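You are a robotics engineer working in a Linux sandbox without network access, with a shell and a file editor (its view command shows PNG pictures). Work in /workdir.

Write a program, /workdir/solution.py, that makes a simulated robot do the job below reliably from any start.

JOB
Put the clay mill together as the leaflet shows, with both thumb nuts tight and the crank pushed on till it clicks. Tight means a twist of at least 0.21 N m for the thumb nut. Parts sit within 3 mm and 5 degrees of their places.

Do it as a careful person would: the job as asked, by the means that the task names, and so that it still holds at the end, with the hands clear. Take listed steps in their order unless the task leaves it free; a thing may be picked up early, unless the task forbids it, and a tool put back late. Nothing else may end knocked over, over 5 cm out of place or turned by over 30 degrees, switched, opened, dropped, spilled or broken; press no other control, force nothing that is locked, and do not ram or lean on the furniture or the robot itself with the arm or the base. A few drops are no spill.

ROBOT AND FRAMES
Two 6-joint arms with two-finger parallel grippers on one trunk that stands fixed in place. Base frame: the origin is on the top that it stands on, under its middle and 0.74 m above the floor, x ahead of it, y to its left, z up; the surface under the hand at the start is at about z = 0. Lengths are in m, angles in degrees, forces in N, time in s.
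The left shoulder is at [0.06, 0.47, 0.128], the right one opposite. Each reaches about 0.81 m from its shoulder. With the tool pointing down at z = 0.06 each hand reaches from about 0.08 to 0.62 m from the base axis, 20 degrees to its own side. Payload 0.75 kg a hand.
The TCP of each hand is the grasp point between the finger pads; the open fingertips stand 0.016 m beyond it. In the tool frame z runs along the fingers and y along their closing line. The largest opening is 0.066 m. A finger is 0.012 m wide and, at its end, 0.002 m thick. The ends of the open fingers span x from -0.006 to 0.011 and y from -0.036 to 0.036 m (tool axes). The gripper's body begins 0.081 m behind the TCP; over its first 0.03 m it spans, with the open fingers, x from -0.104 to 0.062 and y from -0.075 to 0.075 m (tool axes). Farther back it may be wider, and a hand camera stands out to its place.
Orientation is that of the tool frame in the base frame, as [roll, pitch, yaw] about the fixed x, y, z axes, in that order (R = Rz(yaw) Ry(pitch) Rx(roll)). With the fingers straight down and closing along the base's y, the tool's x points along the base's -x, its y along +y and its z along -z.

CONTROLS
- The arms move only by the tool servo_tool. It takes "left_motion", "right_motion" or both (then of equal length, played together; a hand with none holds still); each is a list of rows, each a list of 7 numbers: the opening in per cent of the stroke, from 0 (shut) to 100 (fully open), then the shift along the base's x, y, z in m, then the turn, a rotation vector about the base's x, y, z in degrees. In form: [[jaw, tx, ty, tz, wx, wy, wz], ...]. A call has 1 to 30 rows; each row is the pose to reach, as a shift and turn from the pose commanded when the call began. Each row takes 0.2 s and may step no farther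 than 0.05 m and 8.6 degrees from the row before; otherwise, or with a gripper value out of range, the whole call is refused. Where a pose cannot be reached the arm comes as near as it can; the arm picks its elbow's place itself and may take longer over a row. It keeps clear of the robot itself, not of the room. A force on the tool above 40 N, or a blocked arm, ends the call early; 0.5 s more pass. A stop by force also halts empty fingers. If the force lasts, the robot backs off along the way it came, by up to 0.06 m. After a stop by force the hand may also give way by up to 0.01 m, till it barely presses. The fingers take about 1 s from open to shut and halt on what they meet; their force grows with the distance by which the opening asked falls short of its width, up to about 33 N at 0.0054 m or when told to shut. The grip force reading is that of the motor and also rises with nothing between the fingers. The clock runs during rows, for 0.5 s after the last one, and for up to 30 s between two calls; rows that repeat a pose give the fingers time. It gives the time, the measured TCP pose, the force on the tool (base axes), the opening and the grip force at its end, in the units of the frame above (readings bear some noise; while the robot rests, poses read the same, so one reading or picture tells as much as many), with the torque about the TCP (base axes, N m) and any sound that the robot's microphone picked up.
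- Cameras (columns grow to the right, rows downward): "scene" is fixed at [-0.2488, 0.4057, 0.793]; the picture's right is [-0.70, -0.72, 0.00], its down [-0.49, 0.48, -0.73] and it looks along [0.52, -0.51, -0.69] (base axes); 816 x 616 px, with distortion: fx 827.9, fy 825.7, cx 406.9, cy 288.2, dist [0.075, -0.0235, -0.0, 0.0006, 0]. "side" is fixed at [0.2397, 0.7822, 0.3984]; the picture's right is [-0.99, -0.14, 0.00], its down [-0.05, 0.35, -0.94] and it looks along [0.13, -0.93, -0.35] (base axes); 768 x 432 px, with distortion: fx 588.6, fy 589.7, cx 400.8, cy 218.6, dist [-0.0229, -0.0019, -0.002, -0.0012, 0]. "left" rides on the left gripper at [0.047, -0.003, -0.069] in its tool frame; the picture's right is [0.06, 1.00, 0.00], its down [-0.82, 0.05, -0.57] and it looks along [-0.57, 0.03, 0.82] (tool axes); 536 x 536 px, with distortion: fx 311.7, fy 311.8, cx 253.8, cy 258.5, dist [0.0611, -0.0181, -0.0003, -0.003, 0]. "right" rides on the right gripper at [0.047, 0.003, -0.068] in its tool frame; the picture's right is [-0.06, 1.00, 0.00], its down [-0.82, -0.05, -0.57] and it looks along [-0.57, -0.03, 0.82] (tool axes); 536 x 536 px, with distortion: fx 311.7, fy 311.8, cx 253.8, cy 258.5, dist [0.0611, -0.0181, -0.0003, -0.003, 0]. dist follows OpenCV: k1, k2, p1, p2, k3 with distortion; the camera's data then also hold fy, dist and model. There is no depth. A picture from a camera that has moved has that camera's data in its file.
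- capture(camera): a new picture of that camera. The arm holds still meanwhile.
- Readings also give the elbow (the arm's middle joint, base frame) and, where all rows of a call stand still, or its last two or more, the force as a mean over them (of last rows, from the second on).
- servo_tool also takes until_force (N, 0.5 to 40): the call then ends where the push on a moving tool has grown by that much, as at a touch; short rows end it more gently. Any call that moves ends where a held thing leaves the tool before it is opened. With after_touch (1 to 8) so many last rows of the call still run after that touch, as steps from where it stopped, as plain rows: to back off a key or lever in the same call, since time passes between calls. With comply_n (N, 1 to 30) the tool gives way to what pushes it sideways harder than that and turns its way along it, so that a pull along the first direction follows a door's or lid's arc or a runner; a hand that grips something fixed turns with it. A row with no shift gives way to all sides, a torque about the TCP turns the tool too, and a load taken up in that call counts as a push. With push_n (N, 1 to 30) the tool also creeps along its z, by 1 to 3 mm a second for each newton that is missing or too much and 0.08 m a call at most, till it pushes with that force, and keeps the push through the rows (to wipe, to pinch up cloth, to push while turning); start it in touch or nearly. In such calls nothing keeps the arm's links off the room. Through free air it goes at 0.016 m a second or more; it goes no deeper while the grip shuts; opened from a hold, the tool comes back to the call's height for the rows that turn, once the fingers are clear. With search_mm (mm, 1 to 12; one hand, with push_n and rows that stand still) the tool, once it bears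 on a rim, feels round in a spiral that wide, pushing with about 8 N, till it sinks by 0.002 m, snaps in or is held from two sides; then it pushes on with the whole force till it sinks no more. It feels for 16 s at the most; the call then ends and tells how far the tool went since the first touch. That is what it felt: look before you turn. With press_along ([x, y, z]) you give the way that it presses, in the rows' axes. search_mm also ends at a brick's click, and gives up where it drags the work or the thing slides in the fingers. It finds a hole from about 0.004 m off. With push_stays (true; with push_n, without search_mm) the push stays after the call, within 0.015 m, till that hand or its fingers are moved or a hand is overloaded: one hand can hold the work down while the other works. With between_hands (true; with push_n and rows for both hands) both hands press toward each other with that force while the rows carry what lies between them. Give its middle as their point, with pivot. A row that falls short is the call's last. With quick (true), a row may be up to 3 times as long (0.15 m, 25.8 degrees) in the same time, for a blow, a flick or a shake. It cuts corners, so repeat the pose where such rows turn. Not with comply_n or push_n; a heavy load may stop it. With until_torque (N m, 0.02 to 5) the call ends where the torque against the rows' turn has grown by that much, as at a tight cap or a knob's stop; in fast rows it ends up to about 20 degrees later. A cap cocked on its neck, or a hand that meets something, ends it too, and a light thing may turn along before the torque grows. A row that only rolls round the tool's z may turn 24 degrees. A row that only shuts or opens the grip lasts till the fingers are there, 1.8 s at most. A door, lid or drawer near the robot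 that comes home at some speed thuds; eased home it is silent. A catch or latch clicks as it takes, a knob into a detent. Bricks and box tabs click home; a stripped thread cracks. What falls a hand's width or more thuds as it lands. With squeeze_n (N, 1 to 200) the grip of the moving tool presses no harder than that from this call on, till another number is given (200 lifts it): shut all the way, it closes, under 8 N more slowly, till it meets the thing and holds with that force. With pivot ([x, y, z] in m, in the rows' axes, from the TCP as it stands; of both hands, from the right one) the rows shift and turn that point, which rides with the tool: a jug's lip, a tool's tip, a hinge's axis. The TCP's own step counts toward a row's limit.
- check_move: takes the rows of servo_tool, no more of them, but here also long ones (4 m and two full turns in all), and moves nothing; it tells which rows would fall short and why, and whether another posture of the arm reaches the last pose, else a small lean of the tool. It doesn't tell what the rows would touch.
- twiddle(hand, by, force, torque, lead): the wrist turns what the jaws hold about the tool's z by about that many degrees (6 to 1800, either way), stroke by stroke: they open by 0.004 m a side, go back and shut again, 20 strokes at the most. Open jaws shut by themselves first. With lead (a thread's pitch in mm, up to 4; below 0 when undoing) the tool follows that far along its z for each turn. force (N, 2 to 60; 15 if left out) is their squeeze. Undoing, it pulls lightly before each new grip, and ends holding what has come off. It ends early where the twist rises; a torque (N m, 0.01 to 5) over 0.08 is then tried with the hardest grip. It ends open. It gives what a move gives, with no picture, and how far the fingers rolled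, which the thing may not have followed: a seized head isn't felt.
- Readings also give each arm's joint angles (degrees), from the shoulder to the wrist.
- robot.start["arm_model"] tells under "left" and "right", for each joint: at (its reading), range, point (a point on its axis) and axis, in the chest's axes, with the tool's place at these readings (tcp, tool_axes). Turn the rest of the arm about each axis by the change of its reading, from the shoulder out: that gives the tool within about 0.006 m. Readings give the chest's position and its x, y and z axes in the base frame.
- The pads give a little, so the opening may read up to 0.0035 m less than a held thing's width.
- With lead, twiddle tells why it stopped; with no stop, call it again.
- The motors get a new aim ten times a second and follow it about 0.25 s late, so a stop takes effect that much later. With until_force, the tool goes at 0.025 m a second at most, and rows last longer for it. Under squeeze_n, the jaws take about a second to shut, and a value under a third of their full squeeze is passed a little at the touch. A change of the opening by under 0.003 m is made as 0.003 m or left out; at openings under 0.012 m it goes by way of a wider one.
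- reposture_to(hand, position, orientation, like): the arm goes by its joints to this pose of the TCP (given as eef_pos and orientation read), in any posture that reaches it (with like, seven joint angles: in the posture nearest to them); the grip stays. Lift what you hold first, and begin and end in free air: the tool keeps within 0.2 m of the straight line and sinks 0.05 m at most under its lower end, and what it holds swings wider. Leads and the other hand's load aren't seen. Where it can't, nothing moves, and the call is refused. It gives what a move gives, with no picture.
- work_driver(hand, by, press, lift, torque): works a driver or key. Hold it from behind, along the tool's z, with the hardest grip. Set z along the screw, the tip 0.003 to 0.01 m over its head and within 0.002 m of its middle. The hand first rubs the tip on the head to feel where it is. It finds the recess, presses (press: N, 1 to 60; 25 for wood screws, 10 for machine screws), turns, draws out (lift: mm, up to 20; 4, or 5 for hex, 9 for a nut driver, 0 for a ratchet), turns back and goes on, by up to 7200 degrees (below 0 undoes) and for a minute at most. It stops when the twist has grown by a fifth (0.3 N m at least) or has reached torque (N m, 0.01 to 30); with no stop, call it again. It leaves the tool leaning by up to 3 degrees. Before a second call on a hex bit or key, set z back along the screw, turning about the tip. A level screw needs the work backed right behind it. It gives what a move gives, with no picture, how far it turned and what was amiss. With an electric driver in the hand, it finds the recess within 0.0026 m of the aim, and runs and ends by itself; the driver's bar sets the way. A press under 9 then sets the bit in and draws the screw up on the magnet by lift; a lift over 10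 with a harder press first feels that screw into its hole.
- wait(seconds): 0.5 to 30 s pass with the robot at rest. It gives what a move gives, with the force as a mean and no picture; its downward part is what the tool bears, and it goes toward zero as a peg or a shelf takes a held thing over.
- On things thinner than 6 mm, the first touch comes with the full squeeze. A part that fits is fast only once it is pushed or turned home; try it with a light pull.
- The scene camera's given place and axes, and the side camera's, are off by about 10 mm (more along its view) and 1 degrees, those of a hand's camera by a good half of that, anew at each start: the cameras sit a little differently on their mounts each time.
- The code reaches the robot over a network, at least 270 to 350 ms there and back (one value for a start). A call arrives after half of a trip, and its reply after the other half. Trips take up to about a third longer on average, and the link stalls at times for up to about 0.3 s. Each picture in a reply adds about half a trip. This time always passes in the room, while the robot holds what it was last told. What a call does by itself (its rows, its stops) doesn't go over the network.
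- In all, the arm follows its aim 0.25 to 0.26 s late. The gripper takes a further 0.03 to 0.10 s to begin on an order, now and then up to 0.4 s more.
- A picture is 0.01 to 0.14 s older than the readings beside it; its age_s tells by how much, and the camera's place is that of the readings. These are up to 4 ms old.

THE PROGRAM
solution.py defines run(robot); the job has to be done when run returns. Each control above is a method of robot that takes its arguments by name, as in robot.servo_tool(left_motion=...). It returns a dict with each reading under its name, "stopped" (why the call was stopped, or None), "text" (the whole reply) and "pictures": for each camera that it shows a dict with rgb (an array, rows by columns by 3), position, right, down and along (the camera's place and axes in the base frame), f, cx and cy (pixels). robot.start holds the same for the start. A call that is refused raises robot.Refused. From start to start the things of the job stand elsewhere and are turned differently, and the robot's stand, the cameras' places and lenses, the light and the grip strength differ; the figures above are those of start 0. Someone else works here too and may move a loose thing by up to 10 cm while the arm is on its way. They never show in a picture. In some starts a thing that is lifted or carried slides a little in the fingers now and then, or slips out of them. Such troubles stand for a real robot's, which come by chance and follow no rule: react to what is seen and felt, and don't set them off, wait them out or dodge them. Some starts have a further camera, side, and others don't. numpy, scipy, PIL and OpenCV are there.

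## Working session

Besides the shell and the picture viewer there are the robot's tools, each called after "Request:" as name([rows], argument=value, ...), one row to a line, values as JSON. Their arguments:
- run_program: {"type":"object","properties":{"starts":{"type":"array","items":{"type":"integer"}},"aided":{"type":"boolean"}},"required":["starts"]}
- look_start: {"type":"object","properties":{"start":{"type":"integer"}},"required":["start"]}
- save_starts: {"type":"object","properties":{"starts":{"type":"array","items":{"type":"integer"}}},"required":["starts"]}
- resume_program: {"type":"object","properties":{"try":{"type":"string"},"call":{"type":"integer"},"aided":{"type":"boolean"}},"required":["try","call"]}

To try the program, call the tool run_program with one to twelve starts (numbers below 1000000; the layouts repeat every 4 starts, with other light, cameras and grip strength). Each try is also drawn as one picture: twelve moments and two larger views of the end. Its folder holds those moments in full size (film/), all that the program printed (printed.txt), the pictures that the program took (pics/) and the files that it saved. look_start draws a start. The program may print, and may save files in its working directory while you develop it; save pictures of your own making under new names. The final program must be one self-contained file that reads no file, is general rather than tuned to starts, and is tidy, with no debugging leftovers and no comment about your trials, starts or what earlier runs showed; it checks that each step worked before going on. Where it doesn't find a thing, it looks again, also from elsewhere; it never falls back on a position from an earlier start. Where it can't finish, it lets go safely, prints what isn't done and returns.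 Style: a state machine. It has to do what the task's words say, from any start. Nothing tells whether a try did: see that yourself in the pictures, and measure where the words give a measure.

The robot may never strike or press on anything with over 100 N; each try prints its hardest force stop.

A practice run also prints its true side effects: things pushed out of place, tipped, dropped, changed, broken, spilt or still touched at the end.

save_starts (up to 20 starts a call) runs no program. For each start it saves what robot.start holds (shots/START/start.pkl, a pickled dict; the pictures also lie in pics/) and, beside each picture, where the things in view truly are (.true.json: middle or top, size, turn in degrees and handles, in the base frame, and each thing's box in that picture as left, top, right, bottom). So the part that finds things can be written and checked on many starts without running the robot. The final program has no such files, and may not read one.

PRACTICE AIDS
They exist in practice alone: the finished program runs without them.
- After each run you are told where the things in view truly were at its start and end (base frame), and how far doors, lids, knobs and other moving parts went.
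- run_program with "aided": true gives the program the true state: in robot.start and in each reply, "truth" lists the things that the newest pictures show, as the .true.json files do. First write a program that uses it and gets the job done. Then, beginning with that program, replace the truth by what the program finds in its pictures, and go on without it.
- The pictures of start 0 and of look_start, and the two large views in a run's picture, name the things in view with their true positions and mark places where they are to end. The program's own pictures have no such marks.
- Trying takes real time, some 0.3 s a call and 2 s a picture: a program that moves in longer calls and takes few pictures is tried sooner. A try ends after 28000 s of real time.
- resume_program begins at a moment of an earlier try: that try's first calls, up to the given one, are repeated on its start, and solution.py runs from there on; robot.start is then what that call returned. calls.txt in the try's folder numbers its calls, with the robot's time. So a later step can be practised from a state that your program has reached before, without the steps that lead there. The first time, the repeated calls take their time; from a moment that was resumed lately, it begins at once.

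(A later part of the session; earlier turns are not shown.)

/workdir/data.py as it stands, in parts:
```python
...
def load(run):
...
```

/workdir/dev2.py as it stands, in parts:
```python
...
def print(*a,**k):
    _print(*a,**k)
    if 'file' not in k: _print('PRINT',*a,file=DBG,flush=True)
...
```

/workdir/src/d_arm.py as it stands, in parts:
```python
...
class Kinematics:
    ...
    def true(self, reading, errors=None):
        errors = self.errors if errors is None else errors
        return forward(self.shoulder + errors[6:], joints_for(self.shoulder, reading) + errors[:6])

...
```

```bash
cd /workdir; cut -c1-200 runs/014_start2/debug.txt | awk 'NR<=60 || (NR>230 && NR<330)'; cat runs/016_start0/printed.txt
```

```text
CALIBRATE n=0 t=0 brass bearing (right) right
  stock 44s [281.18 -10.77] -0.22 missing [] feed gui [ 440. -342.] 29 0.93; crank [ 502. -160.] 1 0.85; drive ro [ 121. -240.] 4 0.81; top roll [ 199. -222.] 4 0.74; thumb nu [464. 202.] 0 0.95; top 
CHOOSE n=73 t=156 brass bearing (right) left
  chose 1.7s left [115. 137.  11.] ease 14.79 lean 0.0 yaw -39 w 27 spot [array([140.,  40.])]
APPROACH n=74 t=156 brass bearing (right) left
  again 100_left GRASP [115.47 134.81  10.57] 140.37 score 0.71
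GRASP n=78 t=195 brass bearing (right) left
  there 104_left True [115.26 134.54  11.06] 140.27 support 0.76
  hold 117_left 0.7 0.89 open 26.5 [ 0.72 -0.13 -0.32 -0.16  0.84  0.01]
SET_DOWN n=92 t=234 brass bearing (right) left
  hold 122_left 0.72 0.89 open 26.5 [ 0.78 -0.08 -0.53 -0.09  0.36 -0.01]
  feed to -1.0 -> 1.12 n 104 [ 0.97 -0.66  1.12 -0.08  0.   -0.2 ] F [-2.3  6.   6.2]
CHOOSE n=108 t=275 brass bearing (right) left
  chose 0.2s right [140.  40.  11.] ease 34.95 lean 0.0 yaw 120 w 27 spot []
APPROACH n=112 t=283 brass bearing (right) right
  again 145_right GRASP [139.4   42.82  10.57] -60.05 score 0.46
GRASP n=116 t=294 brass bearing (right) right
  there 149_right True [138.94  42.93  10.39] -59.39 support 0.64
  hold 162_right 0.72 0.92 open 26.7 [ 0.01  0.11 -1.77  0.26  0.35  0.09]
CARRY n=130 t=333 brass bearing (right) right
  hold 168_right 0.92 0.92 open 26.7 [-0.02  0.05 -1.71  0.27 -0.03  0.23]
  sight 0.91 0.35 frame [-0.02 -0.1   0.45 -0.11  0.27  0.09] off [  0.49  -1.39 132.06   0.3   -0.88  -0.86]
INSERT n=138 t=354 brass bearing (right) right
  hold 172_right 0.89 0.92 open 26.7 [-0.03  0.04 -1.74  0.28 -0.17  0.24]
  sight 0.87 0.26 frame [-0.06  0.39 -0.25  0.12  0.19  0.14] off [  2.22  -1.08 106.14   0.22  -0.63  -0.04]
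  lined (0, 0) [-1.3   1.19 96.75 -0.17  0.03  0.14] [ 1.5  2.6 -0.5]
  feed to 87.9 -> 86.88 n 146 [-0.2   0.41 86.88 -0.06 -0.26  0.05] F [-1.8 -5.2 -0.8]
  feed to 13.3 -> 11.23 n 149 [-0.6   0.36 11.23  0.32 -0.43  0.34] F [-2.4 -3.1  0.5]
RELEASE n=149 t=391 brass bearing (right) right
VERIFY n=153 t=401 brass bearing (right) right
  seat 189_right [ 0.21  0.06 -1.86 -0.02  0.2  -0.28] 0.91 0.51
CHOOSE n=154 t=401 brass bearing (left) right
   !!check left hand would fall short: row 6, 7 (row 6: joint 6 at its end (1 is at the shoulder); short by 0.011 m and 51.0 degrees; another posture of the arm reaches the last pose)
   !!check left hand would fall short: row 6, 7 (row 6: joint 6 at its end (1 is at the shoulder); short by 0.011 m and 51.0 degrees; another posture of the arm reaches the last pose)
  chose 1.6s left [193. 131.  11.] ease 13.21 lean 15.0 yaw -111 w 35.8 spot [array([140., 140.])]
APPROACH n=160 t=409 brass bearing (left) left
  again 200_left GRASP [192.82 129.1   11.06] 158.9 score 0.6
GRASP n=164 t=420 brass bearing (left) left
  there 203_left True [192.81 128.83  11.31] 158.94 support 0.69
  hold 212_left 0.98 0.91 open 35.2 [-0.55 -0.2   0.06 -0.   -0.32  0.4 ]
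SET_DOWN n=175 t=446 brass bearing (left) left
  hold 216_left 0.96 0.91 open 35.2 [-0.46 -0.25 -0.04  0.01 -0.22  0.35]
  feed to -1.0 -> 0.48 n 188 [ 0.16 -0.71  0.48 -0.33 -0.15  0.1 ] F [-0.7 -0.1  5.1]
CHOOSE n=191 t=488 brass bearing (left) left
  chose 0.0s left [140. 140.  11.] ease 31.96 lean 0.0 yaw 0 w 27 spot []
APPROACH n=192 t=488 brass bearing (left) left
  again 234_left GRASP [141.52 141.46  10.24] 0.4 score 0.64
GRASP n=195 t=494 brass bearing (left) left
  there 237_left True [141.65 141.39  10.04] -0.02 support 0.74
  hold 245_left 0.71 0.91 open 26.5 [ 0.61 -0.12 -2.26  0.04  0.38  0.01]
CARRY n=205 t=516 brass bearing (left) left
  hold 250_left 0.9 0.91 open 26.5 [ 0.64 -0.16 -2.23  0.12  0.27  0.01]
  sight 0.92 0.28 frame [-0.33  0.41  0.33  0.01  0.23 -0.06] off [  2.17  -2.1  129.66   0.15   0.     0.01]
INSERT n=212 t=532 brass bearing (left) left
  hold 253_left 0.87 0.91 open 26.5 [ 0.63 -0.17 -2.23  0.15  0.21  0.03]
  sight 0.86 0.24 frame [-0.2   0.11 -0.15 -0.03  0.07 -0.1 ] off [ -0.05  -0.01 102.49   0.     0.02   0.  ]
  lined (0, 0) [ -0.72  -0.4  101.94  -0.37  -0.28   0.02] [ 0.4 -0.1 -1.5]
  feed to 87.9 -> 85.15 n 221 [ 0.39  0.08 85.15 -0.57 -0.47  0.02] F [ 1.  -3.1  2.9]
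  feed to 13.3 -> 12.32 n 225 [ 0.15 -0.63 12.32 -1.13 -0.78 -0.1 ] F [-0.3 -0.9  2.8]
RELEASE n=225 t=575 brass bearing (left) left
RELEASE n=614 t=1490 middle bearing (left) left
VERIFY n=618 t=1500 middle bearing (left) left
  seat 678_left [ 0.09  0.17 -1.47 -0.13  0.3  -0.01] 0.83 0.71
CHOOSE n=619 t=1500 top roller left
  chose 0.1s right [ 199. -222.   26.] ease 28.96 lean 0.0 yaw 95 w 36 spot []
APPROACH n=623 t=1508 top roller right
  again 687_right GRASP [ 198.18 -222.68   27.23] 5.25 score 0.73
GRASP n=627 t=1516 top roller right
  there 690_right True [ 197.71 -222.74   27.6 ] 5.28 support 0.99
  hold 698_right 0.9 0.54 open 35.5 [ 0.32  0.01 -0.96  0.    0.56 -0.18]
CARRY n=638 t=1546 top roller right
  hold 704_right 0.81 0.53 open 35.5 [ 0.33  0.06 -0.99 -0.08  0.58 -0.21]
  sight 0.88 0.15 frame [-0.64  0.17  0.71 -0.14 -0.18 -0.11] off [ 1.4   0.18 65.77 -0.55  0.67  0.19]
INSERT n=645 t=1562 top roller right
  hold 706_right 0.86 0.53 open 35.5 [ 0.33  0.06 -1.03 -0.17  0.59 -0.2 ]
  sight 0.9 0.27 frame [-0.78  0.38  1.   -0.15 -0.08  0.  ] off [-1.13 -2.71 26.59 -0.41  0.16 -0.28]
  lined (0, 0) [-0.9   0.04 20.64 -0.15  0.07  0.17] [ 1.7  1.7 -2.8]
  feed to 13.0 -> 12.55 n 651 [-1.45 -0.66 12.55 -0.25  0.08  0.25] F [-1.9 -1.2 -0.2]
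  feed to 0.3 -> 1.0 n 658 [ 0.26  0.67  1.    0.45 -0.24  0.09] F [1.1 2.7 8.5]
RELEASE n=658 t=1603 top roller right
VERIFY n=661 t=1610 top roller right
  seat 723_right [ 0.1  -1.14  0.94 -0.45 -0.03  0.12] 0.89 0.61
CHOOSE n=662 t=1610 top bearing (right) right
  chose 1.5s left [297. 311.  16.] ease 15.16 lean 0.0 yaw -4 w 27 spot [array([140., -40.])]
APPROACH n=670 t=1627 top bearing (right) left
  again 734_left GRASP [297.05 309.36  15.29] -4.93 score 0.86
GRASP n=673 t=1632 top bearing (right) left
  there 736_left True [296.92 308.82  15.17] -4.89 support 0.88
  hold 744_left 0.94 0.85 open 26.0 [ 0.17 -0.24  1.16  0.19  0.    0.14]
SET_DOWN n=683 t=1657 top bearing (right) left
  hold 750_left 0.97 0.85 open 26.0 [ 0.13 -0.24  1.18  0.24 -0.18  0.21]
  feed to -1.0 -> 1.74 n 695 [ 0.93 -0.67  1.74  0.07  0.14  0.38] F [ 1.5 -2.7  4.3]
CHOOSE n=699 t=1700 top bearing (right) left
  chose 0.1s right [141. -40.  16.] ease 35.13 lean 0.0 yaw 90 w 27 spot []
APPROACH n=703 t=1710 top bearing (right) right
  again 769_right GRASP [140.35 -37.05  16.44] -88.88 score 0.74
GRASP n=707 t=1719 top bearing (right) right
  there 772_right True [140.18 -37.33  16.76] -89.04 support 0.92
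  hold 781_right 0.97 0.85 open 26.2 [-0.68  0.13 -0.69  0.03  0.29  0.45]
CARRY n=719 t=1749 top bearing (right) right
  hold 787_right 0.97 0.84 open 26.2 [-0.74  0.08 -0.76  0.08 -0.5   0.63]
  sight 0.83 0.28 frame [ 0.1   0.13  0.    0.02  0.23 -0.01] off [ 0.16 -1.58 67.83 -0.61 -0.76 -0.04]
INSERT n=727 t=1768 top bearing (right) right
  hold 790_right 0.97 0.85 open 26.2 [-0.78  0.07 -0.75  0.1  -0.58  0.63]
  sight 0.85 0.25 frame [ 0.21  0.19 -0.28 -0.08  0.27  0.05] off [-0.21 -0.12 46.72  0.88 -0.28 -0.04]
  lined (0, 0) [-0.07  1.37 37.76  0.11 -0.04 -0.  ] [-0.7  0.6 -0.1]
  feed to 27.9 -> 25.57 n 736 [ 0.25  0.49 25.57  0.01 -0.03  0.02] F [-0.5 -2.2 -1. ]
   !![737 servo_tool] ["stopped in row 7 (right hand): the force on the tool changed by as much as was asked; the commanded pose now lies on the row's line, as far along as the tool got"]
  feed to 0.3 -> 0.1 n 740 [ 0.12  0.56  0.1   0.23 -0.42  0.07] F [ 0.7 -2.3  4.4]
RELEASE n=740 t=1810 top bearing (right) right
VERIFY n=744 t=1818 top bearing (right) right
  seat 808_right [ 0.12 -0.22 -0.5   0.12  0.04  0.32] 0.96 0.8
CHOOSE n=745 t=1818 top bearing (left) right
  chose 0.1s left [167. 322.  16.] ease 32.07 lean 0.0 yaw -4 w 27 spot []
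APPROACH n=749 t=1826 top bearing (left) left
  again 815_left GRASP [165.7  320.36  15.55] -3.74 score 0.82
GRASP n=752 t=1832 top bearing (left) left
  there 817_left True [165.69 320.03  15.83] -3.81 support 0.85
  hold 823_left 0.91 0.85 open 26.0 [ 0.31 -0.21  0.21  0.08  0.01 -0.34]
CARRY n=760 t=1851 top bearing (left) left
  hold 828_left 0.96 0.85 open 26.0 [ 0.29 -0.17  0.29  0.    0.24 -0.35]
  sight 0.9 0.26 frame [-0.41  0.27  0.14  0.01  0.19  0.  ] off [ 0.78 -1.29 72.18  0.26  0.19  0.11]
INSERT n=767 t=1867 top bearing (left) left
  hold 832_left 0.96 0.85 open 26.0 [ 0.26 -0.15  0.27 -0.04  0.13 -0.32]
  sight 0.78 0.22 frame [-0.2   0.39  1.55  0.04  0.09  0.02] off [ 0.03  0.38 41.64 -0.17 -0.06  0.02]
  lined (0, 0) [-0.22  0.51 35.02  0.28  0.32  0.02] [ 0.8 -1.5  0.2]
  feed to 27.9 -> 27.51 n 773 [ 0.56  0.25 27.51 -0.02  0.23 -0.02] F [ 1.  -1.4  1.4]
  feed to 0.3 -> -1.27 n 776 [ 0.14 -0.42 -1.27 -0.54 -0.15 -0.11] F [-0.6  1.   0.3]
RELEASE n=776 t=1896 top bearing (left) left
VERIFY n=780 t=1905 top bearing (left) left
  seat 845_left [ 0.09  0.17 -0.53 -0.18  0.17 -0.19] 0.98 0.8
CHOOSE n=781 t=1905 bridge bar (right) left
  chose 1.2s left [382. 237.   6.] ease 14.1 lean 0.0 yaw 29 w 22 spot [array([140.,  40.])]
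APPROACH n=782 t=1905 bridge bar (right) left
  again 854_left GRASP [382.94 235.39   4.29] 28.57 score 0.74
GRASP n=790 t=1921 bridge bar (right) left
  there 856_left True [383.35 235.24   4.01] 28.7 support 0.78
  hold 865_left 0.75 0.86 open 20.8 [-0.79 -0.43 -1.13  0.26 -0.47  0.06]
SET_DOWN n=801 t=1950 bridge bar (right) left
  hold 872_left 0.72 0.86 open 20.8 [-1.18 -0.03 -0.18  0.09 -1.9  -0.01]
  feed to -1.0 -> -0.06 n 813 [ 1.09  0.04 -0.06 -0.18 -0.55 -0.09] F [-0.1  4.   2. ]
CHOOSE n=817 t=1990 bridge bar (right) left
  chose 0.1s right [141.  40.   6.] ease 35.47 lean 0.0 yaw 120 w 22 spot []
APPROACH n=821 t=1998 bridge bar (right) right
  again 890_right GRASP [140.13  43.24   6.44] -59.67 score 0.59
GRASP n=825 t=2008 bridge bar (right) right
  there 893_right True [140.    43.23   6.78] -59.74 support 0.7
  hold 904_right 0.64 0.86 open 20.8 [-0.32  0.2  -2.14  0.35  0.12 -0.01]
CARRY n=839 t=2047 bridge bar (right) right
  hold 910_right 0.81 0.85 open 20.8 [ 0.13  0.03 -2.93  0.42  0.65  0.24]
  sight 0.93 0.18 frame [ 0.76  0.63  0.49 -0.21  0.3   0.12] off [-1.83 -2.28 40.73  0.09  0.37 -0.41]
INSERT n=847 t=2067 bridge bar (right) right
  hold 913_right 0.79 0.85 open 20.8 [ 0.15  0.02 -3.    0.48  0.78  0.27]
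  sight 0.93 0.17 frame [0.83 0.23 0.3  0.09 0.4  0.17] off [ 0.93  0.08 34.35  0.27 -0.39  0.09]
  lined (0, 0) [-0.63  0.45 22.7  -0.14  0.25 -0.27] [ 0.1 -1.4 -1. ]
  feed to 16.1 -> 15.39 n 855 [-0.3   0.74 15.39  0.14  0.16  0.11] F [-0.8 -0.1  1.1]
  feed to 0.3 -> 0.08 n 859 [-0.68  0.67  0.09  0.36  0.06 -0.14] F [-0.1  2.   5.9]
RELEASE n=859 t=2105 bridge bar (right) right
VERIFY n=863 t=2113 bridge bar (right) right
z 25 yaw 0   .   .   .   .   .   .
z 25 yaw 45  75  45   .   .   .   .
z 25 yaw 90  73  53   .   .   .   .
z 25 yaw 135  61  24   .   .   .   .
z 25 yaw 180  24  22  22  21  21  21
z 60 yaw 0   .   .   .   .   .   .
z 60 yaw 45  40   8   .   .   .   .
z 60 yaw 90  38  20   .   .   .   .
z 60 yaw 135  27   .   .   .   .   .
z 60 yaw 180  20  19  18  17  17  17
tilt 0  14  39  63   6  40  68
tilt 8   .  28  58   .  26  63
tilt 15   .   9  55   .   .  58
tilt 22   .   .  50   .   .  54
tilt 30   .   .  45   .   .  48
trunk 0  53   5   .   .   .
trunk 90   4  55  13   .   .
trunk 180  83  77  72  67  62
trunk 270  18   7  16   .   .
```

View /workdir/start0/pics/000_scene.png

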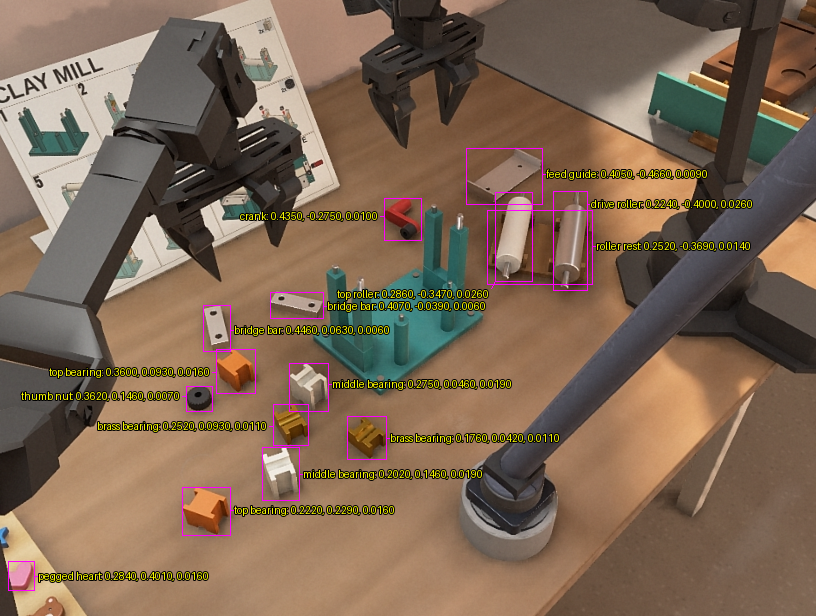

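```bash
cd /workdir; for s in 0 1 2 3; do echo "== $s"; grep -n PRINT runs/014_start$s/debug.txt | cut -c1-170; done; sed -n 330,420p runs/014_start2/debug.txt | cut -c1-190; grep -A200 "CLICK" runs/015_start2/debug.txt | cut -c1-170 | head -50
```

```text
== 0
73:PRINT Setback at drive roller, in SURVEY: it isn't to be seen
80:PRINT Setback at drive roller, in SURVEY: it isn't to be seen
91:PRINT Setback at drive roller, in CHOOSE: no hand can take it
98:PRINT Setback at drive roller, in SURVEY: it isn't to be seen
105:PRINT Setback at drive roller, in SURVEY: it isn't to be seen
112:PRINT Setback at drive roller, in SURVEY: it isn't to be seen
119:PRINT Setback at drive roller, in SURVEY: it isn't to be seen
126:PRINT Setback at drive roller, in SURVEY: it isn't to be seen
133:PRINT Setback at drive roller, in SURVEY: it isn't to be seen
144:PRINT Setback at drive roller, in CHOOSE: no hand can take it
151:PRINT Setback at drive roller, in SURVEY: it isn't to be seen
153:PRINT Not done: drive roller, middle bearing (right), middle bearing (left), top roller, top bearing (right), top bearing (left), bridge bar (right), bridge bar (left
154:PRINT calls 892 time 2130.5 cpu 175
== 1
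204:PRINT Setback at bridge bar (right), in SET_DOWN: the left arm stopped on its way: stopped in row 9 (left hand): the held thing left the tool; the commanded pose is n
239:PRINT Setback at bridge bar (left), in CHOOSE: no hand can take it
245:PRINT Setback at bridge bar (left), in CHOOSE: no hand can take it
251:PRINT Setback at bridge bar (left), in CHOOSE: no hand can take it
257:PRINT Setback at bridge bar (left), in CHOOSE: no hand can take it
263:PRINT Setback at bridge bar (left), in CHOOSE: no hand can take it
269:PRINT Setback at bridge bar (left), in CHOOSE: no hand can take it
275:PRINT Setback at bridge bar (left), in CHOOSE: no hand can take it
281:PRINT Setback at bridge bar (left), in CHOOSE: no hand can take it
287:PRINT Setback at bridge bar (left), in CHOOSE: no hand can take it
293:PRINT Setback at bridge bar (left), in CHOOSE: no hand can take it
299:PRINT Setback at bridge bar (left), in CHOOSE: no hand can take it
301:PRINT Not done: bridge bar (left), thumb nut (right), thumb nut (left), feed guide, crank
302:PRINT calls 758 time 1899.1 cpu 117
== 2
99:PRINT Setback at drive roller, in GRASP: it doesn't lie where it was seen
107:PRINT Setback at drive roller, in GRASP: it doesn't lie where it was seen
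213:PRINT Setback at middle bearing (left), in GRASP: the fingers don't get down beside it
359:PRINT Setback at bridge bar (left), in INSERT: the frame can't be made out
403:PRINT Setback at thumb nut (right), in GRASP: the fingers don't get down beside it
511:PRINT Setback at crank, in GRASP: the fingers don't get down beside it
524:PRINT Setback at crank, in GRASP: the fingers don't get down beside it
537:PRINT Setback at crank, in GRASP: the fingers don't get down beside it
550:PRINT Setback at crank, in GRASP: the fingers don't get down beside it
563:PRINT Setback at crank, in GRASP: the fingers don't get down beside it
576:PRINT Setback at crank, in GRASP: the fingers don't get down beside it
589:PRINT Setback at crank, in GRASP: the fingers don't get down beside it
602:PRINT Setback at crank, in GRASP: the fingers don't get down beside it
615:PRINT Setback at crank, in GRASP: the fingers don't get down beside it
622:PRINT Setback at crank, in CHOOSE: no hand can take it
629:PRINT Setback at crank, in CHOOSE: no hand can take it
631:PRINT Not done: crank
632:PRINT calls 1647 time 4141.0 cpu 126
== 3
179:PRINT Setback at top bearing (right), in INSERT: it doesn't go into its seat
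366:PRINT Setback at thumb nut (left), in TIGHTEN: it has slipped out of the fingers
405:PRINT Setback at feed guide, in INSERT: it doesn't go into its seat
408:PRINT Setback at feed guide, in SET_DOWN: there is no place to put it
411:PRINT Setback at feed guide, in SET_DOWN: there is no place to put it
414:PRINT Setback at feed guide, in SET_DOWN: there is no place to put it
417:PRINT Setback at feed guide, in SET_DOWN: there is no place to put it
420:PRINT Setback at feed guide, in SET_DOWN: there is no place to put it
423:PRINT Setback at feed guide, in SET_DOWN: there is no place to put it
426:PRINT Setback at feed guide, in SET_DOWN: there is no place to put it
429:PRINT Setback at feed guide, in SET_DOWN: there is no place to put it
432:PRINT Setback at feed guide, in SET_DOWN: there is no place to put it
435:PRINT Setback at feed guide, in SET_DOWN: there is no place to put it
437:PRINT Not done: feed guide, crank
438:PRINT calls 1208 time 3218.7 cpu 94
  seat 930_right [-0.25 -0.9  -1.63  0.2  -0.44 -0.28] 0.92 0.94
CHOOSE n=864 t=2113 bridge bar (left) right
  chose 0.1s left [428.  76.   6.] ease 31.99 lean 0.0 yaw 36 w 22 spot []
APPROACH n=868 t=2121 bridge bar (left) left
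  again 938_left GRASP [430.78  79.1    5.12] 35.32 score 0.37
GRASP n=872 t=2130 bridge bar (left) left
  there 941_left True [430.8   78.73   5.09] 35.03 support 0.55
  hold 952_left 0.34 0.86 open 21.0 [-1.05 -0.1   0.75 -0.6  -2.01  0.1 ]
CARRY n=886 t=2169 bridge bar (left) left
  hold 961_left 0.36 0.86 open 20.8 [-1.23 -0.03  1.42 -0.55 -1.95  0.68]
  sight 0.73 0.23 frame [-0.38  0.26  0.48  0.09  0.18  0.02] off [ 0.88 -2.75 40.29 -0.53 -0.26 -1.03]
INSERT n=895 t=2188 bridge bar (left) left
  hold 963_left 0.34 0.86 open 20.8 [-1.55 -0.02  1.47 -0.51 -2.29  0.69]
  sight 0.74 0.18 frame [-0.64  0.1   0.53  0.15  0.11  0.02] off [ 0.38 -0.57 29.32  0.08 -0.3   0.09]
  lined (0, 0) [ 0.24  0.17 23.56  0.24  0.29 -0.02] [ 0.1 -0.5 -1. ]
  feed to 16.1 -> 19.55 n 909 [ 0.37 -0.76 19.55 -1.25 -0.31 -0.01] F [-1.7  3.2  4.7]
  hold 979_left 0.35 0.86 open 20.8 [-2.17 -0.    1.52 -0.48 -1.78  0.54]
  sight 0.77 0.2 frame [-0.64  0.26  0.53  0.09  0.02  0.04] off [ 0.35  1.2  27.73 -0.33  0.8   0.1 ]
  lined (0, 0) [-1.   -0.64 23.54  0.27  0.08 -0.01] [ 1.5 -3.7  1.2]
  feed to 16.1 -> 19.45 n 929 [ 0.69 -2.02 19.45 -0.83 -0.51 -0.02] F [0.6 1.3 4.9]
  hold 1000_left 0.34 0.86 open 20.8 [-2.57  0.01  1.68 -0.47 -0.93  0.45]
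  sight 0.65 0.19 frame [-1.06  0.25  1.18  0.03 -0.14  0.04] off [ 0.11  0.63 26.26 -0.07  1.02  0.01]
  lined (0.9, 0) [ 0.85 -0.03 23.3   0.09  0.09  0.06] [ 0.1 -1.2 -1.7]
  feed to 16.1 -> 19.02 n 944 [ 2.2  -0.94 19.03 -1.11 -0.6   0.12] F [-1.5  3.6  5.7]
  hold 1015_left 0.32 0.86 open 20.8 [-2.45 -0.01  1.68 -0.48 -0.44  0.4 ]
  sight 0.46 0.18 frame [-0.58  0.72  0.92 -0.04  0.19  0.14] off [ 0.31 -0.08 28.61 -0.42 -0.02 -0.06]
  lined (-0.9, 0) [-1.17 -0.12 23.46  0.27  0.25 -0.1 ] [-2.7  3.7 -2.7]
  feed to 16.1 -> 18.68 n 979 [ 1.68 -0.81 18.67 -0.13 -0.05 -0.03] F [ 4.4 -7.4  7. ]
  hold 1051_left 0.31 0.86 open 20.8 [-2.36  0.01  1.67 -0.48  0.57  0.39]
PRINT Setback at bridge bar (left), in INSERT: the frame can't be made out
RECOVER n=982 t=2454 bridge bar (left) left
SET_DOWN n=985 t=2459 bridge bar (left) left
  hold 1061_left 0.32 0.85 open 20.8 [-2.78 -0.09  2.17 -0.52  0.79  0.18]
  feed to -1.0 -> -1.57 n 1004 [ 2.   -1.86 -1.57 -0.64 -0.74 -0.22] F [-2.7  4.1  4.6]
CHOOSE n=1008 t=2521 bridge bar (left) left
  chose 0.0s left [341. 199.   6.] ease 29.76 lean 0.0 yaw 150 w 22 spot []
APPROACH n=1009 t=2521 bridge bar (left) left
  again 1083_left CHOOSE [323.46 208.63   5.44] -30.29 score 0.5
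CHOOSE n=1014 t=2533 bridge bar (left) left
  chose 0.0s left [323. 209.   5.] ease 29.79 lean 0.0 yaw 150 w 22 spot []
APPROACH n=1015 t=2533 bridge bar (left) left
  again 1087_left GRASP [326.01 207.16   4.59] -29.72 score 0.63
GRASP n=1018 t=2537 bridge bar (left) left
  there 1090_left True [325.74 207.12   4.59] -29.76 support 0.71
  hold 1100_left 0.57 0.86 open 20.8 [-1.37  0.11  0.32 -0.6  -1.67 -0.11]
CARRY n=1030 t=2567 bridge bar (left) left
  hold 1108_left 0.76 0.85 open 20.8 [-0.18 -0.16 -1.85 -0.38  0.76  0.24]
  sight 0.92 0.21 frame [-0.16  0.24  0.42  0.03  0.21  0.05] off [-0.65 -3.06 39.02  0.16  2.5  -0.27]
INSERT n=1040 t=2592 bridge bar (left) left
  hold 1111_left 0.73 0.86 open 20.8 [-0.15 -0.2  -1.83 -0.4   0.84  0.22]
  sight 0.54 0.15 frame [-0.05  0.11  0.7   0.11  0.32 -0.01] off [-0.66 -0.17 29.41  0.02  0.15  0.2 ]
  lined (0, 0) [ 0.24 -0.35 25.8  -0.28 -0.11  0.19] [-0.6  0.5 -1.4]
  feed to 16.1 -> 14.89 n 1048 [ 0.2  -0.5  14.89 -0.18 -0.    0.13] F [-0.2  1.9  0.3]
  feed to 0.3 -> -0.0 n 1052 [ 0.06 -0.12 -0.   -0.68 -0.19 -0.17] F [ 1.8 -2.1  8.4]
RELEASE n=1052 t=2630 bridge bar (left) left
VERIFY n=1055 t=2637 bridge bar (left) left
  seat 1126_left [ 0.43  0.09 -0.68  0.01  0.33 -0.59] 0.92 0.95
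CHOOSE n=1056 t=2637 thumb nut (right) left
  chose 2.1s left [361. 369.   7.] ease 15.94 lean 0.0 yaw -15 w 28 spot [array([140.,  40.])]
APPROACH n=1057 t=2637 thumb nut (right) left
  again 1134_left GRASP [362.63 368.29   6.95] 3.08 score 0.71
GRASP n=1064 t=2654 thumb nut (right) left
  there 1136_left True [362.64 367.66   6.91] 3.44 support 0.66
  hold 1146_left 0.76 0.8 open 26.5 [-0.79 -0.06  1.12 -0.08 -0.38  0.04]
SET_DOWN n=1075 t=2683 thumb nut (right) left
  hold 1153_left 0.77 0.8 open 26.5 [-0.56 -0.19  0.45 -0.03 -0.68  0.04]
  feed to -1.0 -> 2.15 n 1093 [ 0.57 -2.46  2.15 -0.81  0.   -0.36] F [-1.   3.   5.7]
CHOOSE n=1097 t=2744 thumb nut (right) left
  chose 0.2s right [141.  38.   7.] ease 36.42 lean 0.0 yaw 120 w 28 spot []
APPROACH n=1101 t=2753 thumb nut (right) right
  again 1178_right GRASP [140.17  40.68   7.92] -65.53 score 0.62
GRASP n=1107 t=2766 thumb nut (right) right
  there 1180_right True [140.33  40.44   8.68] -66.02 support 0.73
PRINT Setback at thumb nut (right), in GRASP: the fingers don't get down beside it
RECOVER n=1116 t=2797 thumb nut (right) right
CHOOSE n=1119 t=2803 thumb nut (right) right
  chose 0.1s right [140.  40.   9.] ease 36.67 lean 0.03 yaw 54 w 28 spot []
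APPROACH n=1120 t=2803 thumb nut (right) right
  again 1195_right GRASP [140.64  40.62   9.06] -64.76 score 0.55
GRASP n=1124 t=2810 thumb nut (right) right
  there 1198_right True [140.26  40.37   9.25] -64.88 support 0.73
  hold 1208_right 0.73 0.79 open 26.2 [ 0.15  0.04 -0.36  0.03 -0.39  0.06]
CARRY n=1136 t=2841 thumb nut (right) right
  hold 1215_right 0.69 0.8 open 26.2 [   0.34    0.11   -0.77    0.41   -0.37 -136.55]
  sight 0.91 0.14 frame [-0.03 -0.26  0.83  0.14  0.01  0.16] off [ 0.74 -0.98 28.63 -0.17 -0.22 -0.03]
INSERT n=1144 t=2862 thumb nut (right) right
  hold 1217_right 0.73 0.8 open 26.2 [   0.25    0.17   -0.65    0.54   -0.68 -136.55]
  sight 0.89 0.14 frame [ 0.11 -0.23  1.02  0.15  0.06  0.15] off [ 0.69 -0.85 20.9  -0.27 -0.34 -0.  ]
  lined (0, 0) [-0.88  0.45 15.08  0.21  0.06  0.13] [1.  0.8 0.2]
  feed to 6.1 -> 7.02 n 1154 [ 0.38  0.57  7.02  0.82 -0.32  0.25] F [-0.2  1.1  3.5]
  roll 320 True j6 158.91 [-0.05  0.88  5.41] [2.3 2.1 9.8] [-0.13, 0.15, 0.05] 26.2
CLICK n=1488 t=3864 crank right
  feed to -2.0 -> 0.63 n 1495 [ 0.8  -0.63  0.39 -0.38 -0.32  0.85] F [-3.1 -8.1  4.5]
  hold 1575_right 0.84 0.39 open 18.5 [ 0.24  0.06  0.17 -1.13  2.16 -0.07]
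  sight 0.81 0.17 frame [-0.37 -0.19  0.41 -0.16  0.09  0.49] off [-0.02 -1.06 -0.32 -0.4  -0.08  1.18]
released 1579_right
lean 60 [  31.67    4.82  138.67   98.85   47.48 -135.46]
push 0 [ -1.23 -15.37   0.04  -0.11   0.06   0.13] [-0.9 -1.1  1.8]
push 1 [ -1.33 -11.56   0.63  -0.01  -0.02   0.14] [-3.7 -2.   2.5]
push 2 [-0.73 -8.93  1.13  0.08 -0.19  0.08] [-3.3 -3.2  2.9]
push 3 [-1.22 -3.75  0.74 -0.01 -0.17  0.16] [-4.  -2.4  1.8]
push 4 [-1.4   0.16  1.43 -0.02 -0.29  0.08] [-3.6 -1.8  2.3]
push 5 [ 1.4   0.85 -0.03 -0.21 -0.29 -0.42] [-3.3 -6.3  2. ]
push 6 [ 3.9   1.14 -2.56 -0.57 -0.03 -1.19] [-3.2 -9.5  2.1]
push 7 [ 7.79  1.59 -4.79 -0.84  0.03 -2.1 ] [ -3.1 -14.2   2.3]
   !![1523 servo_tool] ['heard: snap']
push 8 [10.1   8.07 -1.76 -0.39 -0.4  -2.12] [-0.4 -9.   1.6]
push 9 [11.26 11.19 -0.01 -0.37 -0.15 -2.42] [-1.4 -8.2  0.7]
push 10 [12.67 14.52  0.57 -0.29 -0.37 -2.37] [ -0.3 -10.8   3.3]
push 11 [13.96 17.76  0.28 -0.28 -0.34 -2.59] [ 0.3 -9.9  3.9]
push 12 [15.16 20.42  0.   -0.27 -0.36 -2.89] [  0. -10.   4.]
push 13 [16.75 23.2  -0.37 -0.27 -0.43 -3.28] [  0.8 -12.8   5. ]
  seat 1622_right [ 0.84 -0.35  0.78  0.01  0.23  0.07] 0.79 1.0
  roll -3 True j6 127.16 [0.04 0.02 0.01] [-0.5 -0.5  1.3] [0.07, -0.06, -0.36] 26.7
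   undo -0.32
  roll -3 True j6 123.39 [ 0.02  0.08 -0.03] [-1.7 -2.6  1.1] [0.07, 0.07, -0.3] 26.7
   undo -0.26
  roll -3 True j6 119.49 [ 0.01  0.01 -0.03] [-0.3 -3.2 -0.9] [-0.05, 0.24, -0.18] 26.7
   undo -0.15
  roll -3 True j6 115.94 [ 0.03  0.02 -0.02] [-1.  -2.6  0. ] [-0.04, 0.19, -0.07] 26.7
   undo -0.02
  roll -3 True j6 112.47 [ 0.01  0.08 -0.03] [-0.5  1.3  1.5] [0.06, -0.26, -0.05] 26.7
   undo -0.04
  roll -3 True j6 109.6 [0.06 0.02 0.07] [-2.2 -4.3  0.1] [0.19, -0.02, -0.05] 26.7
   undo -0.05
  roll -3 True j6 106.55 [ 0.05 -0.06  0.26] [0.7 0.8 0.2] [0.0, -0.18, 0.01] 26.7
   undo -0.03
  roll -3 True j6 103.43 [-0.03 -0.02  0.25] [0.1 0.2 0.2] [-0.15, 0.18, -0.05] 26.7
   undo -0.05
  roll -3 True j6 100.89 [-0.    0.04  0.24] [-0.3  1.8  2. ] [-0.26, 0.2, -0.03] 26.7
   undo -0.02
  roll -3 True j6 97.49 [ 0.03 -0.06  0.25] [-1.3 -2.5  0.9] [-0.32, -0.02, 0.0] 26.7
   undo -0.05
  roll 3 True j6 99.97 [ 0.04 -0.03  0.24] [ 0.  -1.1  3.7] [0.23, 0.02, 0.06] 26.7
   tighten -0.03 100.07
  roll 3 True j6 102.91 [0.02 0.02 0.25] [-0.2  0.1  7. ] [0.07, 0.11, 0.04] 26.7
   tighten 0.05 102.97
  roll 3 True j6 105.91 [ 0.06 -0.01  0.18] [-1.9 -4.   2.4] [0.23, 0.03, 0.03] 26.5
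   tighten 0.06 105.91
  roll 3 True j6 108.58 [ 0.   -0.05  0.17] [-1.1 -4.   1.3] [0.26, -0.24, 0.05] 26.5
   tighten 0.06 108.68
```

```bash
cd /workdir; cat t7.py; cat ev2.py; python - <<'E'
import json,glob
for s in range(8):
    seen={}
    for f in glob.glob('shots/%d/pics/*.true.json'%s):
        d=json.load(open(f)); d=d if isinstance(d,list) else d.get('things',d)
        for t in d:
            seen[(t['name'],tuple(round(c,2) for c in t.get('centre',t.get('top'))))]=t
    print(s,'; '.join('%s %s y%s sz%s'%(k[0],[round(1000*c) for c in t.get('centre',t.get('top'))],round(t.get('yaw',0)),[round(1000*c) for c in t.get('size',[])] if not any(w in k[0] for w in ('bearing','bar','nut','crank','guide','p roller','e roller')) else '') for k,t in sorted(seen.items()) if s<4 or not any(w in k[0] for w in ('bearing','bar','nut','crank','guide','p roller','e roller'))))
E
```

```text
from lib import *
class Rb: pass
def bench_for(run):
    E,M,F,wood,told=pickle.load(open('/workdir/t1.pkl','rb'))[run];st,shots=load_run(run);r=Rb();r.start=st;J=Job(r)
    for h in J.hands: i=['left','right'].index(h.side);h.errors=E[i];h.mount=M[i]
    B=J.bench=Bench(J.hands,F)
    for p in pictures008(run): B.note_bare(p)
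    for n,T in truths(run):
        k=[s.kind for s in LEAFLET if s.kind.name==n][0];B.loose.append(Part(k,T,k.lyings[0],1,T[:3,3]))
    return J,B
if __name__=='__main__':
  for run in ['runs/008_start%s'%a for a in sys.argv[1:]]:
    J,B=bench_for(run);print(run,B.frame[:2,3],B.bare.mean())
    for seat in LEAFLET:
        for it in range(3):
            t=time.time();m=next(B.moves(seat),None)
            if m is None: print(seat.name,'NONE',[(h.side,round(s)) for h,_,s in B.fitters(seat)]);break
            B.take_up(m.part)
            print(seat.name,m.hand.side,m.part.middle[:2].round(),'ease %.0f lean %.0f yaw %.0f w %.0f'%(m.ease,np.degrees(np.arccos(-m.tool[2,2].clip(-1,1))),yaw_of(m.tool@DOWN),m.hold.width),'%.1fs'%(time.time()-t),end=' ')
            if m.seat:
                T=B.frame@seat.place@m.hold.tool;print('clear',[round(clearance(apply(shift(*g)@T,P),B.assembly(),30),1) for g in ((0,0,0),seat.gate) for P in (hand_points(m.hold.width+12),PALM_SKIN)],m.hand.joints(T).round());break
            print('->',m.spot[:2,3],round(yaw_of(m.spot)));B.loose.append(Part(seat.kind,m.spot,m.lying,1,m.spot[:3,3]))
        B.fitted.append(seat)
from data import *
from multiprocessing import Pool
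def one(run):
    shots,F,T,per=load(run);R=[]
    for s in shots:
        p=pic(s)
        for k in KINDS:
            lying=k.lyings[0];reach=k.shape.reach;height=apply(lying,k.shape.middle)[2];tint=paint_cover(p,k.paints)
            for seed in seeds_of(p,paint_cover(p,k.paints[:1]),height,0.25*reach**2,max(45,2*reach)):
                if not in_work_area(seed): continue
                px=int(8+0.6*reach*p.focal[0]/length(seed-p.camera[:3,3]));c=[]
                for cover,place in match_lying(p,k.shape,lying,k.paints,tint,seed,k.period,px):
                    if cover>0.25:
                        fit=refine(p,k.shape,place,[6,6,0.3 if k.rolls else 0.7,0.4,0.4,10],[(FRAME,F)],(6,4,3,3) if length(place[:3,3]-p.camera[:3,3])>220 else (10,6,4,3))
                        cv=best_shift(p,k.shape,fit.place,k.paints,tint,1)[0]
                        c.append((fit.support*np.sqrt(cover)*ramp(fit.shown,.1,.7),fit,cover,cv))
                if c:
                    _,fit,cover,cv=max(c,key=lambda x:x[0]);m=apply(fit.place,k.shape.middle)
                    if not in_work_area(m): continue
                    d,n=min((length(m[:2]-apply(t,KN[n].shape.middle)[:2]),n) for n,t in T)
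                    lab='true' if d<14 and (n==k.name or k.rolls and 'roller' in n) else 'near' if d<KN[n].shape.reach+10 else 'false'
                    R.append((run,p.name,k.name,lab,fit.support,cover,cv,fit.shown,stands_free(p,k.shape,fit.place),length(m-p.camera[:3,3]),*m[:2]))
    return R
if __name__=='__main__':
    R=sum(Pool(2).map(one,['008_start0','008_start4','008_start9','014_start0','014_start1','014_start3']),[]);pickle.dump(R,open('R.pkl','wb'))
    for k in KINDS:
        for lab in ('true','near','false'):
            A=np.array([r[4:10] for r in R if r[2]==k.name and r[3]==lab and r[7]>0.5 and (lab=='true' or r[4]*r[5]**.5>0.25)])
            if len(A): print('%-15s %-5s %3d'%(k.name,lab,len(A)),*['%s %s'%(n,np.percentile(A[:,i],(10,50,90)).round(2)) for n,i in (('sup',0),('cov',2),('free',4))],'dist',np.percentile(A[:,5],(10,50,90)).round())
0 brass bearing [176, 42, 11] y-87 sz; brass bearing [252, 93, 11] y-103 sz; bridge bar [407, -39, 6] y-61 sz; bridge bar [446, 63, 6] y-116 sz; crank [435, -275, 10] y6 sz; drive roller [224, -400, 26] y33 sz; feed guide [405, -466, 9] y-87 sz; middle bearing [202, 146, 19] y-111 sz; middle bearing [275, 46, 19] y-86 sz; pegged heart [284, 401, 16] y-92 sz[29, 24, 17]; roller rest [252, -369, 14] y-57 sz[110, 140, 27]; thumb nut [362, 146, 7] y-82 sz; thumb nut [507, 219, 7] y-103 sz; top bearing [222, 229, 16] y-65 sz; top bearing [360, 93, 16] y-87 sz; top roller [286, -347, 26] y-147 sz
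1 brass bearing [150, 116, 11] y-64 sz; brass bearing [279, 148, 11] y-116 sz; bridge bar [379, 242, 6] y-78 sz; bridge bar [412, 182, 6] y-65 sz; crank [436, -129, 10] y-12 sz; drive roller [199, -317, 26] y-14 sz; feed guide [447, -340, 9] y-85 sz; header sign [225, -695, 44] y0 sz[260, 9, 78]; middle bearing [221, 222, 19] y-113 sz; middle bearing [296, 226, 19] y-101 sz; roller rest [241, -317, 14] y-104 sz[110, 140, 27]; thumb nut [345, 298, 7] y-67 sz; thumb nut [432, 317, 7] y-96 sz; top bearing [226, 311, 16] y-86 sz; top bearing [286, 373, 16] y-80 sz; top roller [281, -327, 26] y166 sz
2 brass bearing [114, 137, 11] y-129 sz; brass bearing [192, 131, 11] y-111 sz; bridge bar [382, 236, 6] y-61 sz; bridge bar [419, 72, 6] y-55 sz; crank [501, -158, 10] y1 sz; drive roller [119, -240, 26] y5 sz; feed guide [440, -340, 9] y-60 sz; middle bearing [211, 235, 19] y-104 sz; middle bearing [307, 167, 19] y-103 sz; pegged heart [284, 501, 16] y-92 sz[29, 24, 17]; pegged star [343, 501, 16] y-97 sz[31, 29, 17]; thumb nut [362, 369, 7] y-123 sz; thumb nut [460, 203, 7] y-88 sz; top bearing [165, 321, 16] y-93 sz; top bearing [296, 310, 16] y-94 sz; top roller [199, -222, 26] y-175 sz
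3 brass bearing [123, 81, 11] y-116 sz; brass bearing [288, 176, 11] y-85 sz; bridge bar [364, 188, 6] y-66 sz; bridge bar [404, 266, 6] y-99 sz; crank [454, -153, 10] y20 sz; drive roller [246, -313, 26] y1 sz; feed guide [401, -322, 9] y-89 sz; middle bearing [220, 206, 19] y-116 sz; middle bearing [304, 248, 19] y-115 sz; pegged star [343, 501, 16] y-97 sz[31, 29, 17]; roller rest [286, -302, 14] y-89 sz[110, 140, 27]; thumb nut [459, 193, 7] y-81 sz; thumb nut [474, 250, 7] y-59 sz; top bearing [154, 226, 16] y-86 sz; top bearing [243, 343, 16] y-102 sz; top roller [327, -302, 26] y-179 sz
4 pegged star [343, 401, 16] y-97 sz[31, 29, 17]; roller rest [252, -369, 14] y-57 sz[110, 140, 27]
5 header sign [225, -695, 44] y0 sz[260, 9, 78]; roller rest [241, -317, 14] y-104 sz[110, 140, 27]
6 pegged heart [284, 501, 16] y-92 sz[29, 24, 17]; pegged star [343, 501, 16] y-97 sz[31, 29, 17]
7 pegged heart [284, 501, 16] y-92 sz[29, 24, 17]; pegged star [343, 501, 16] y-97 sz[31, 29, 17]
```

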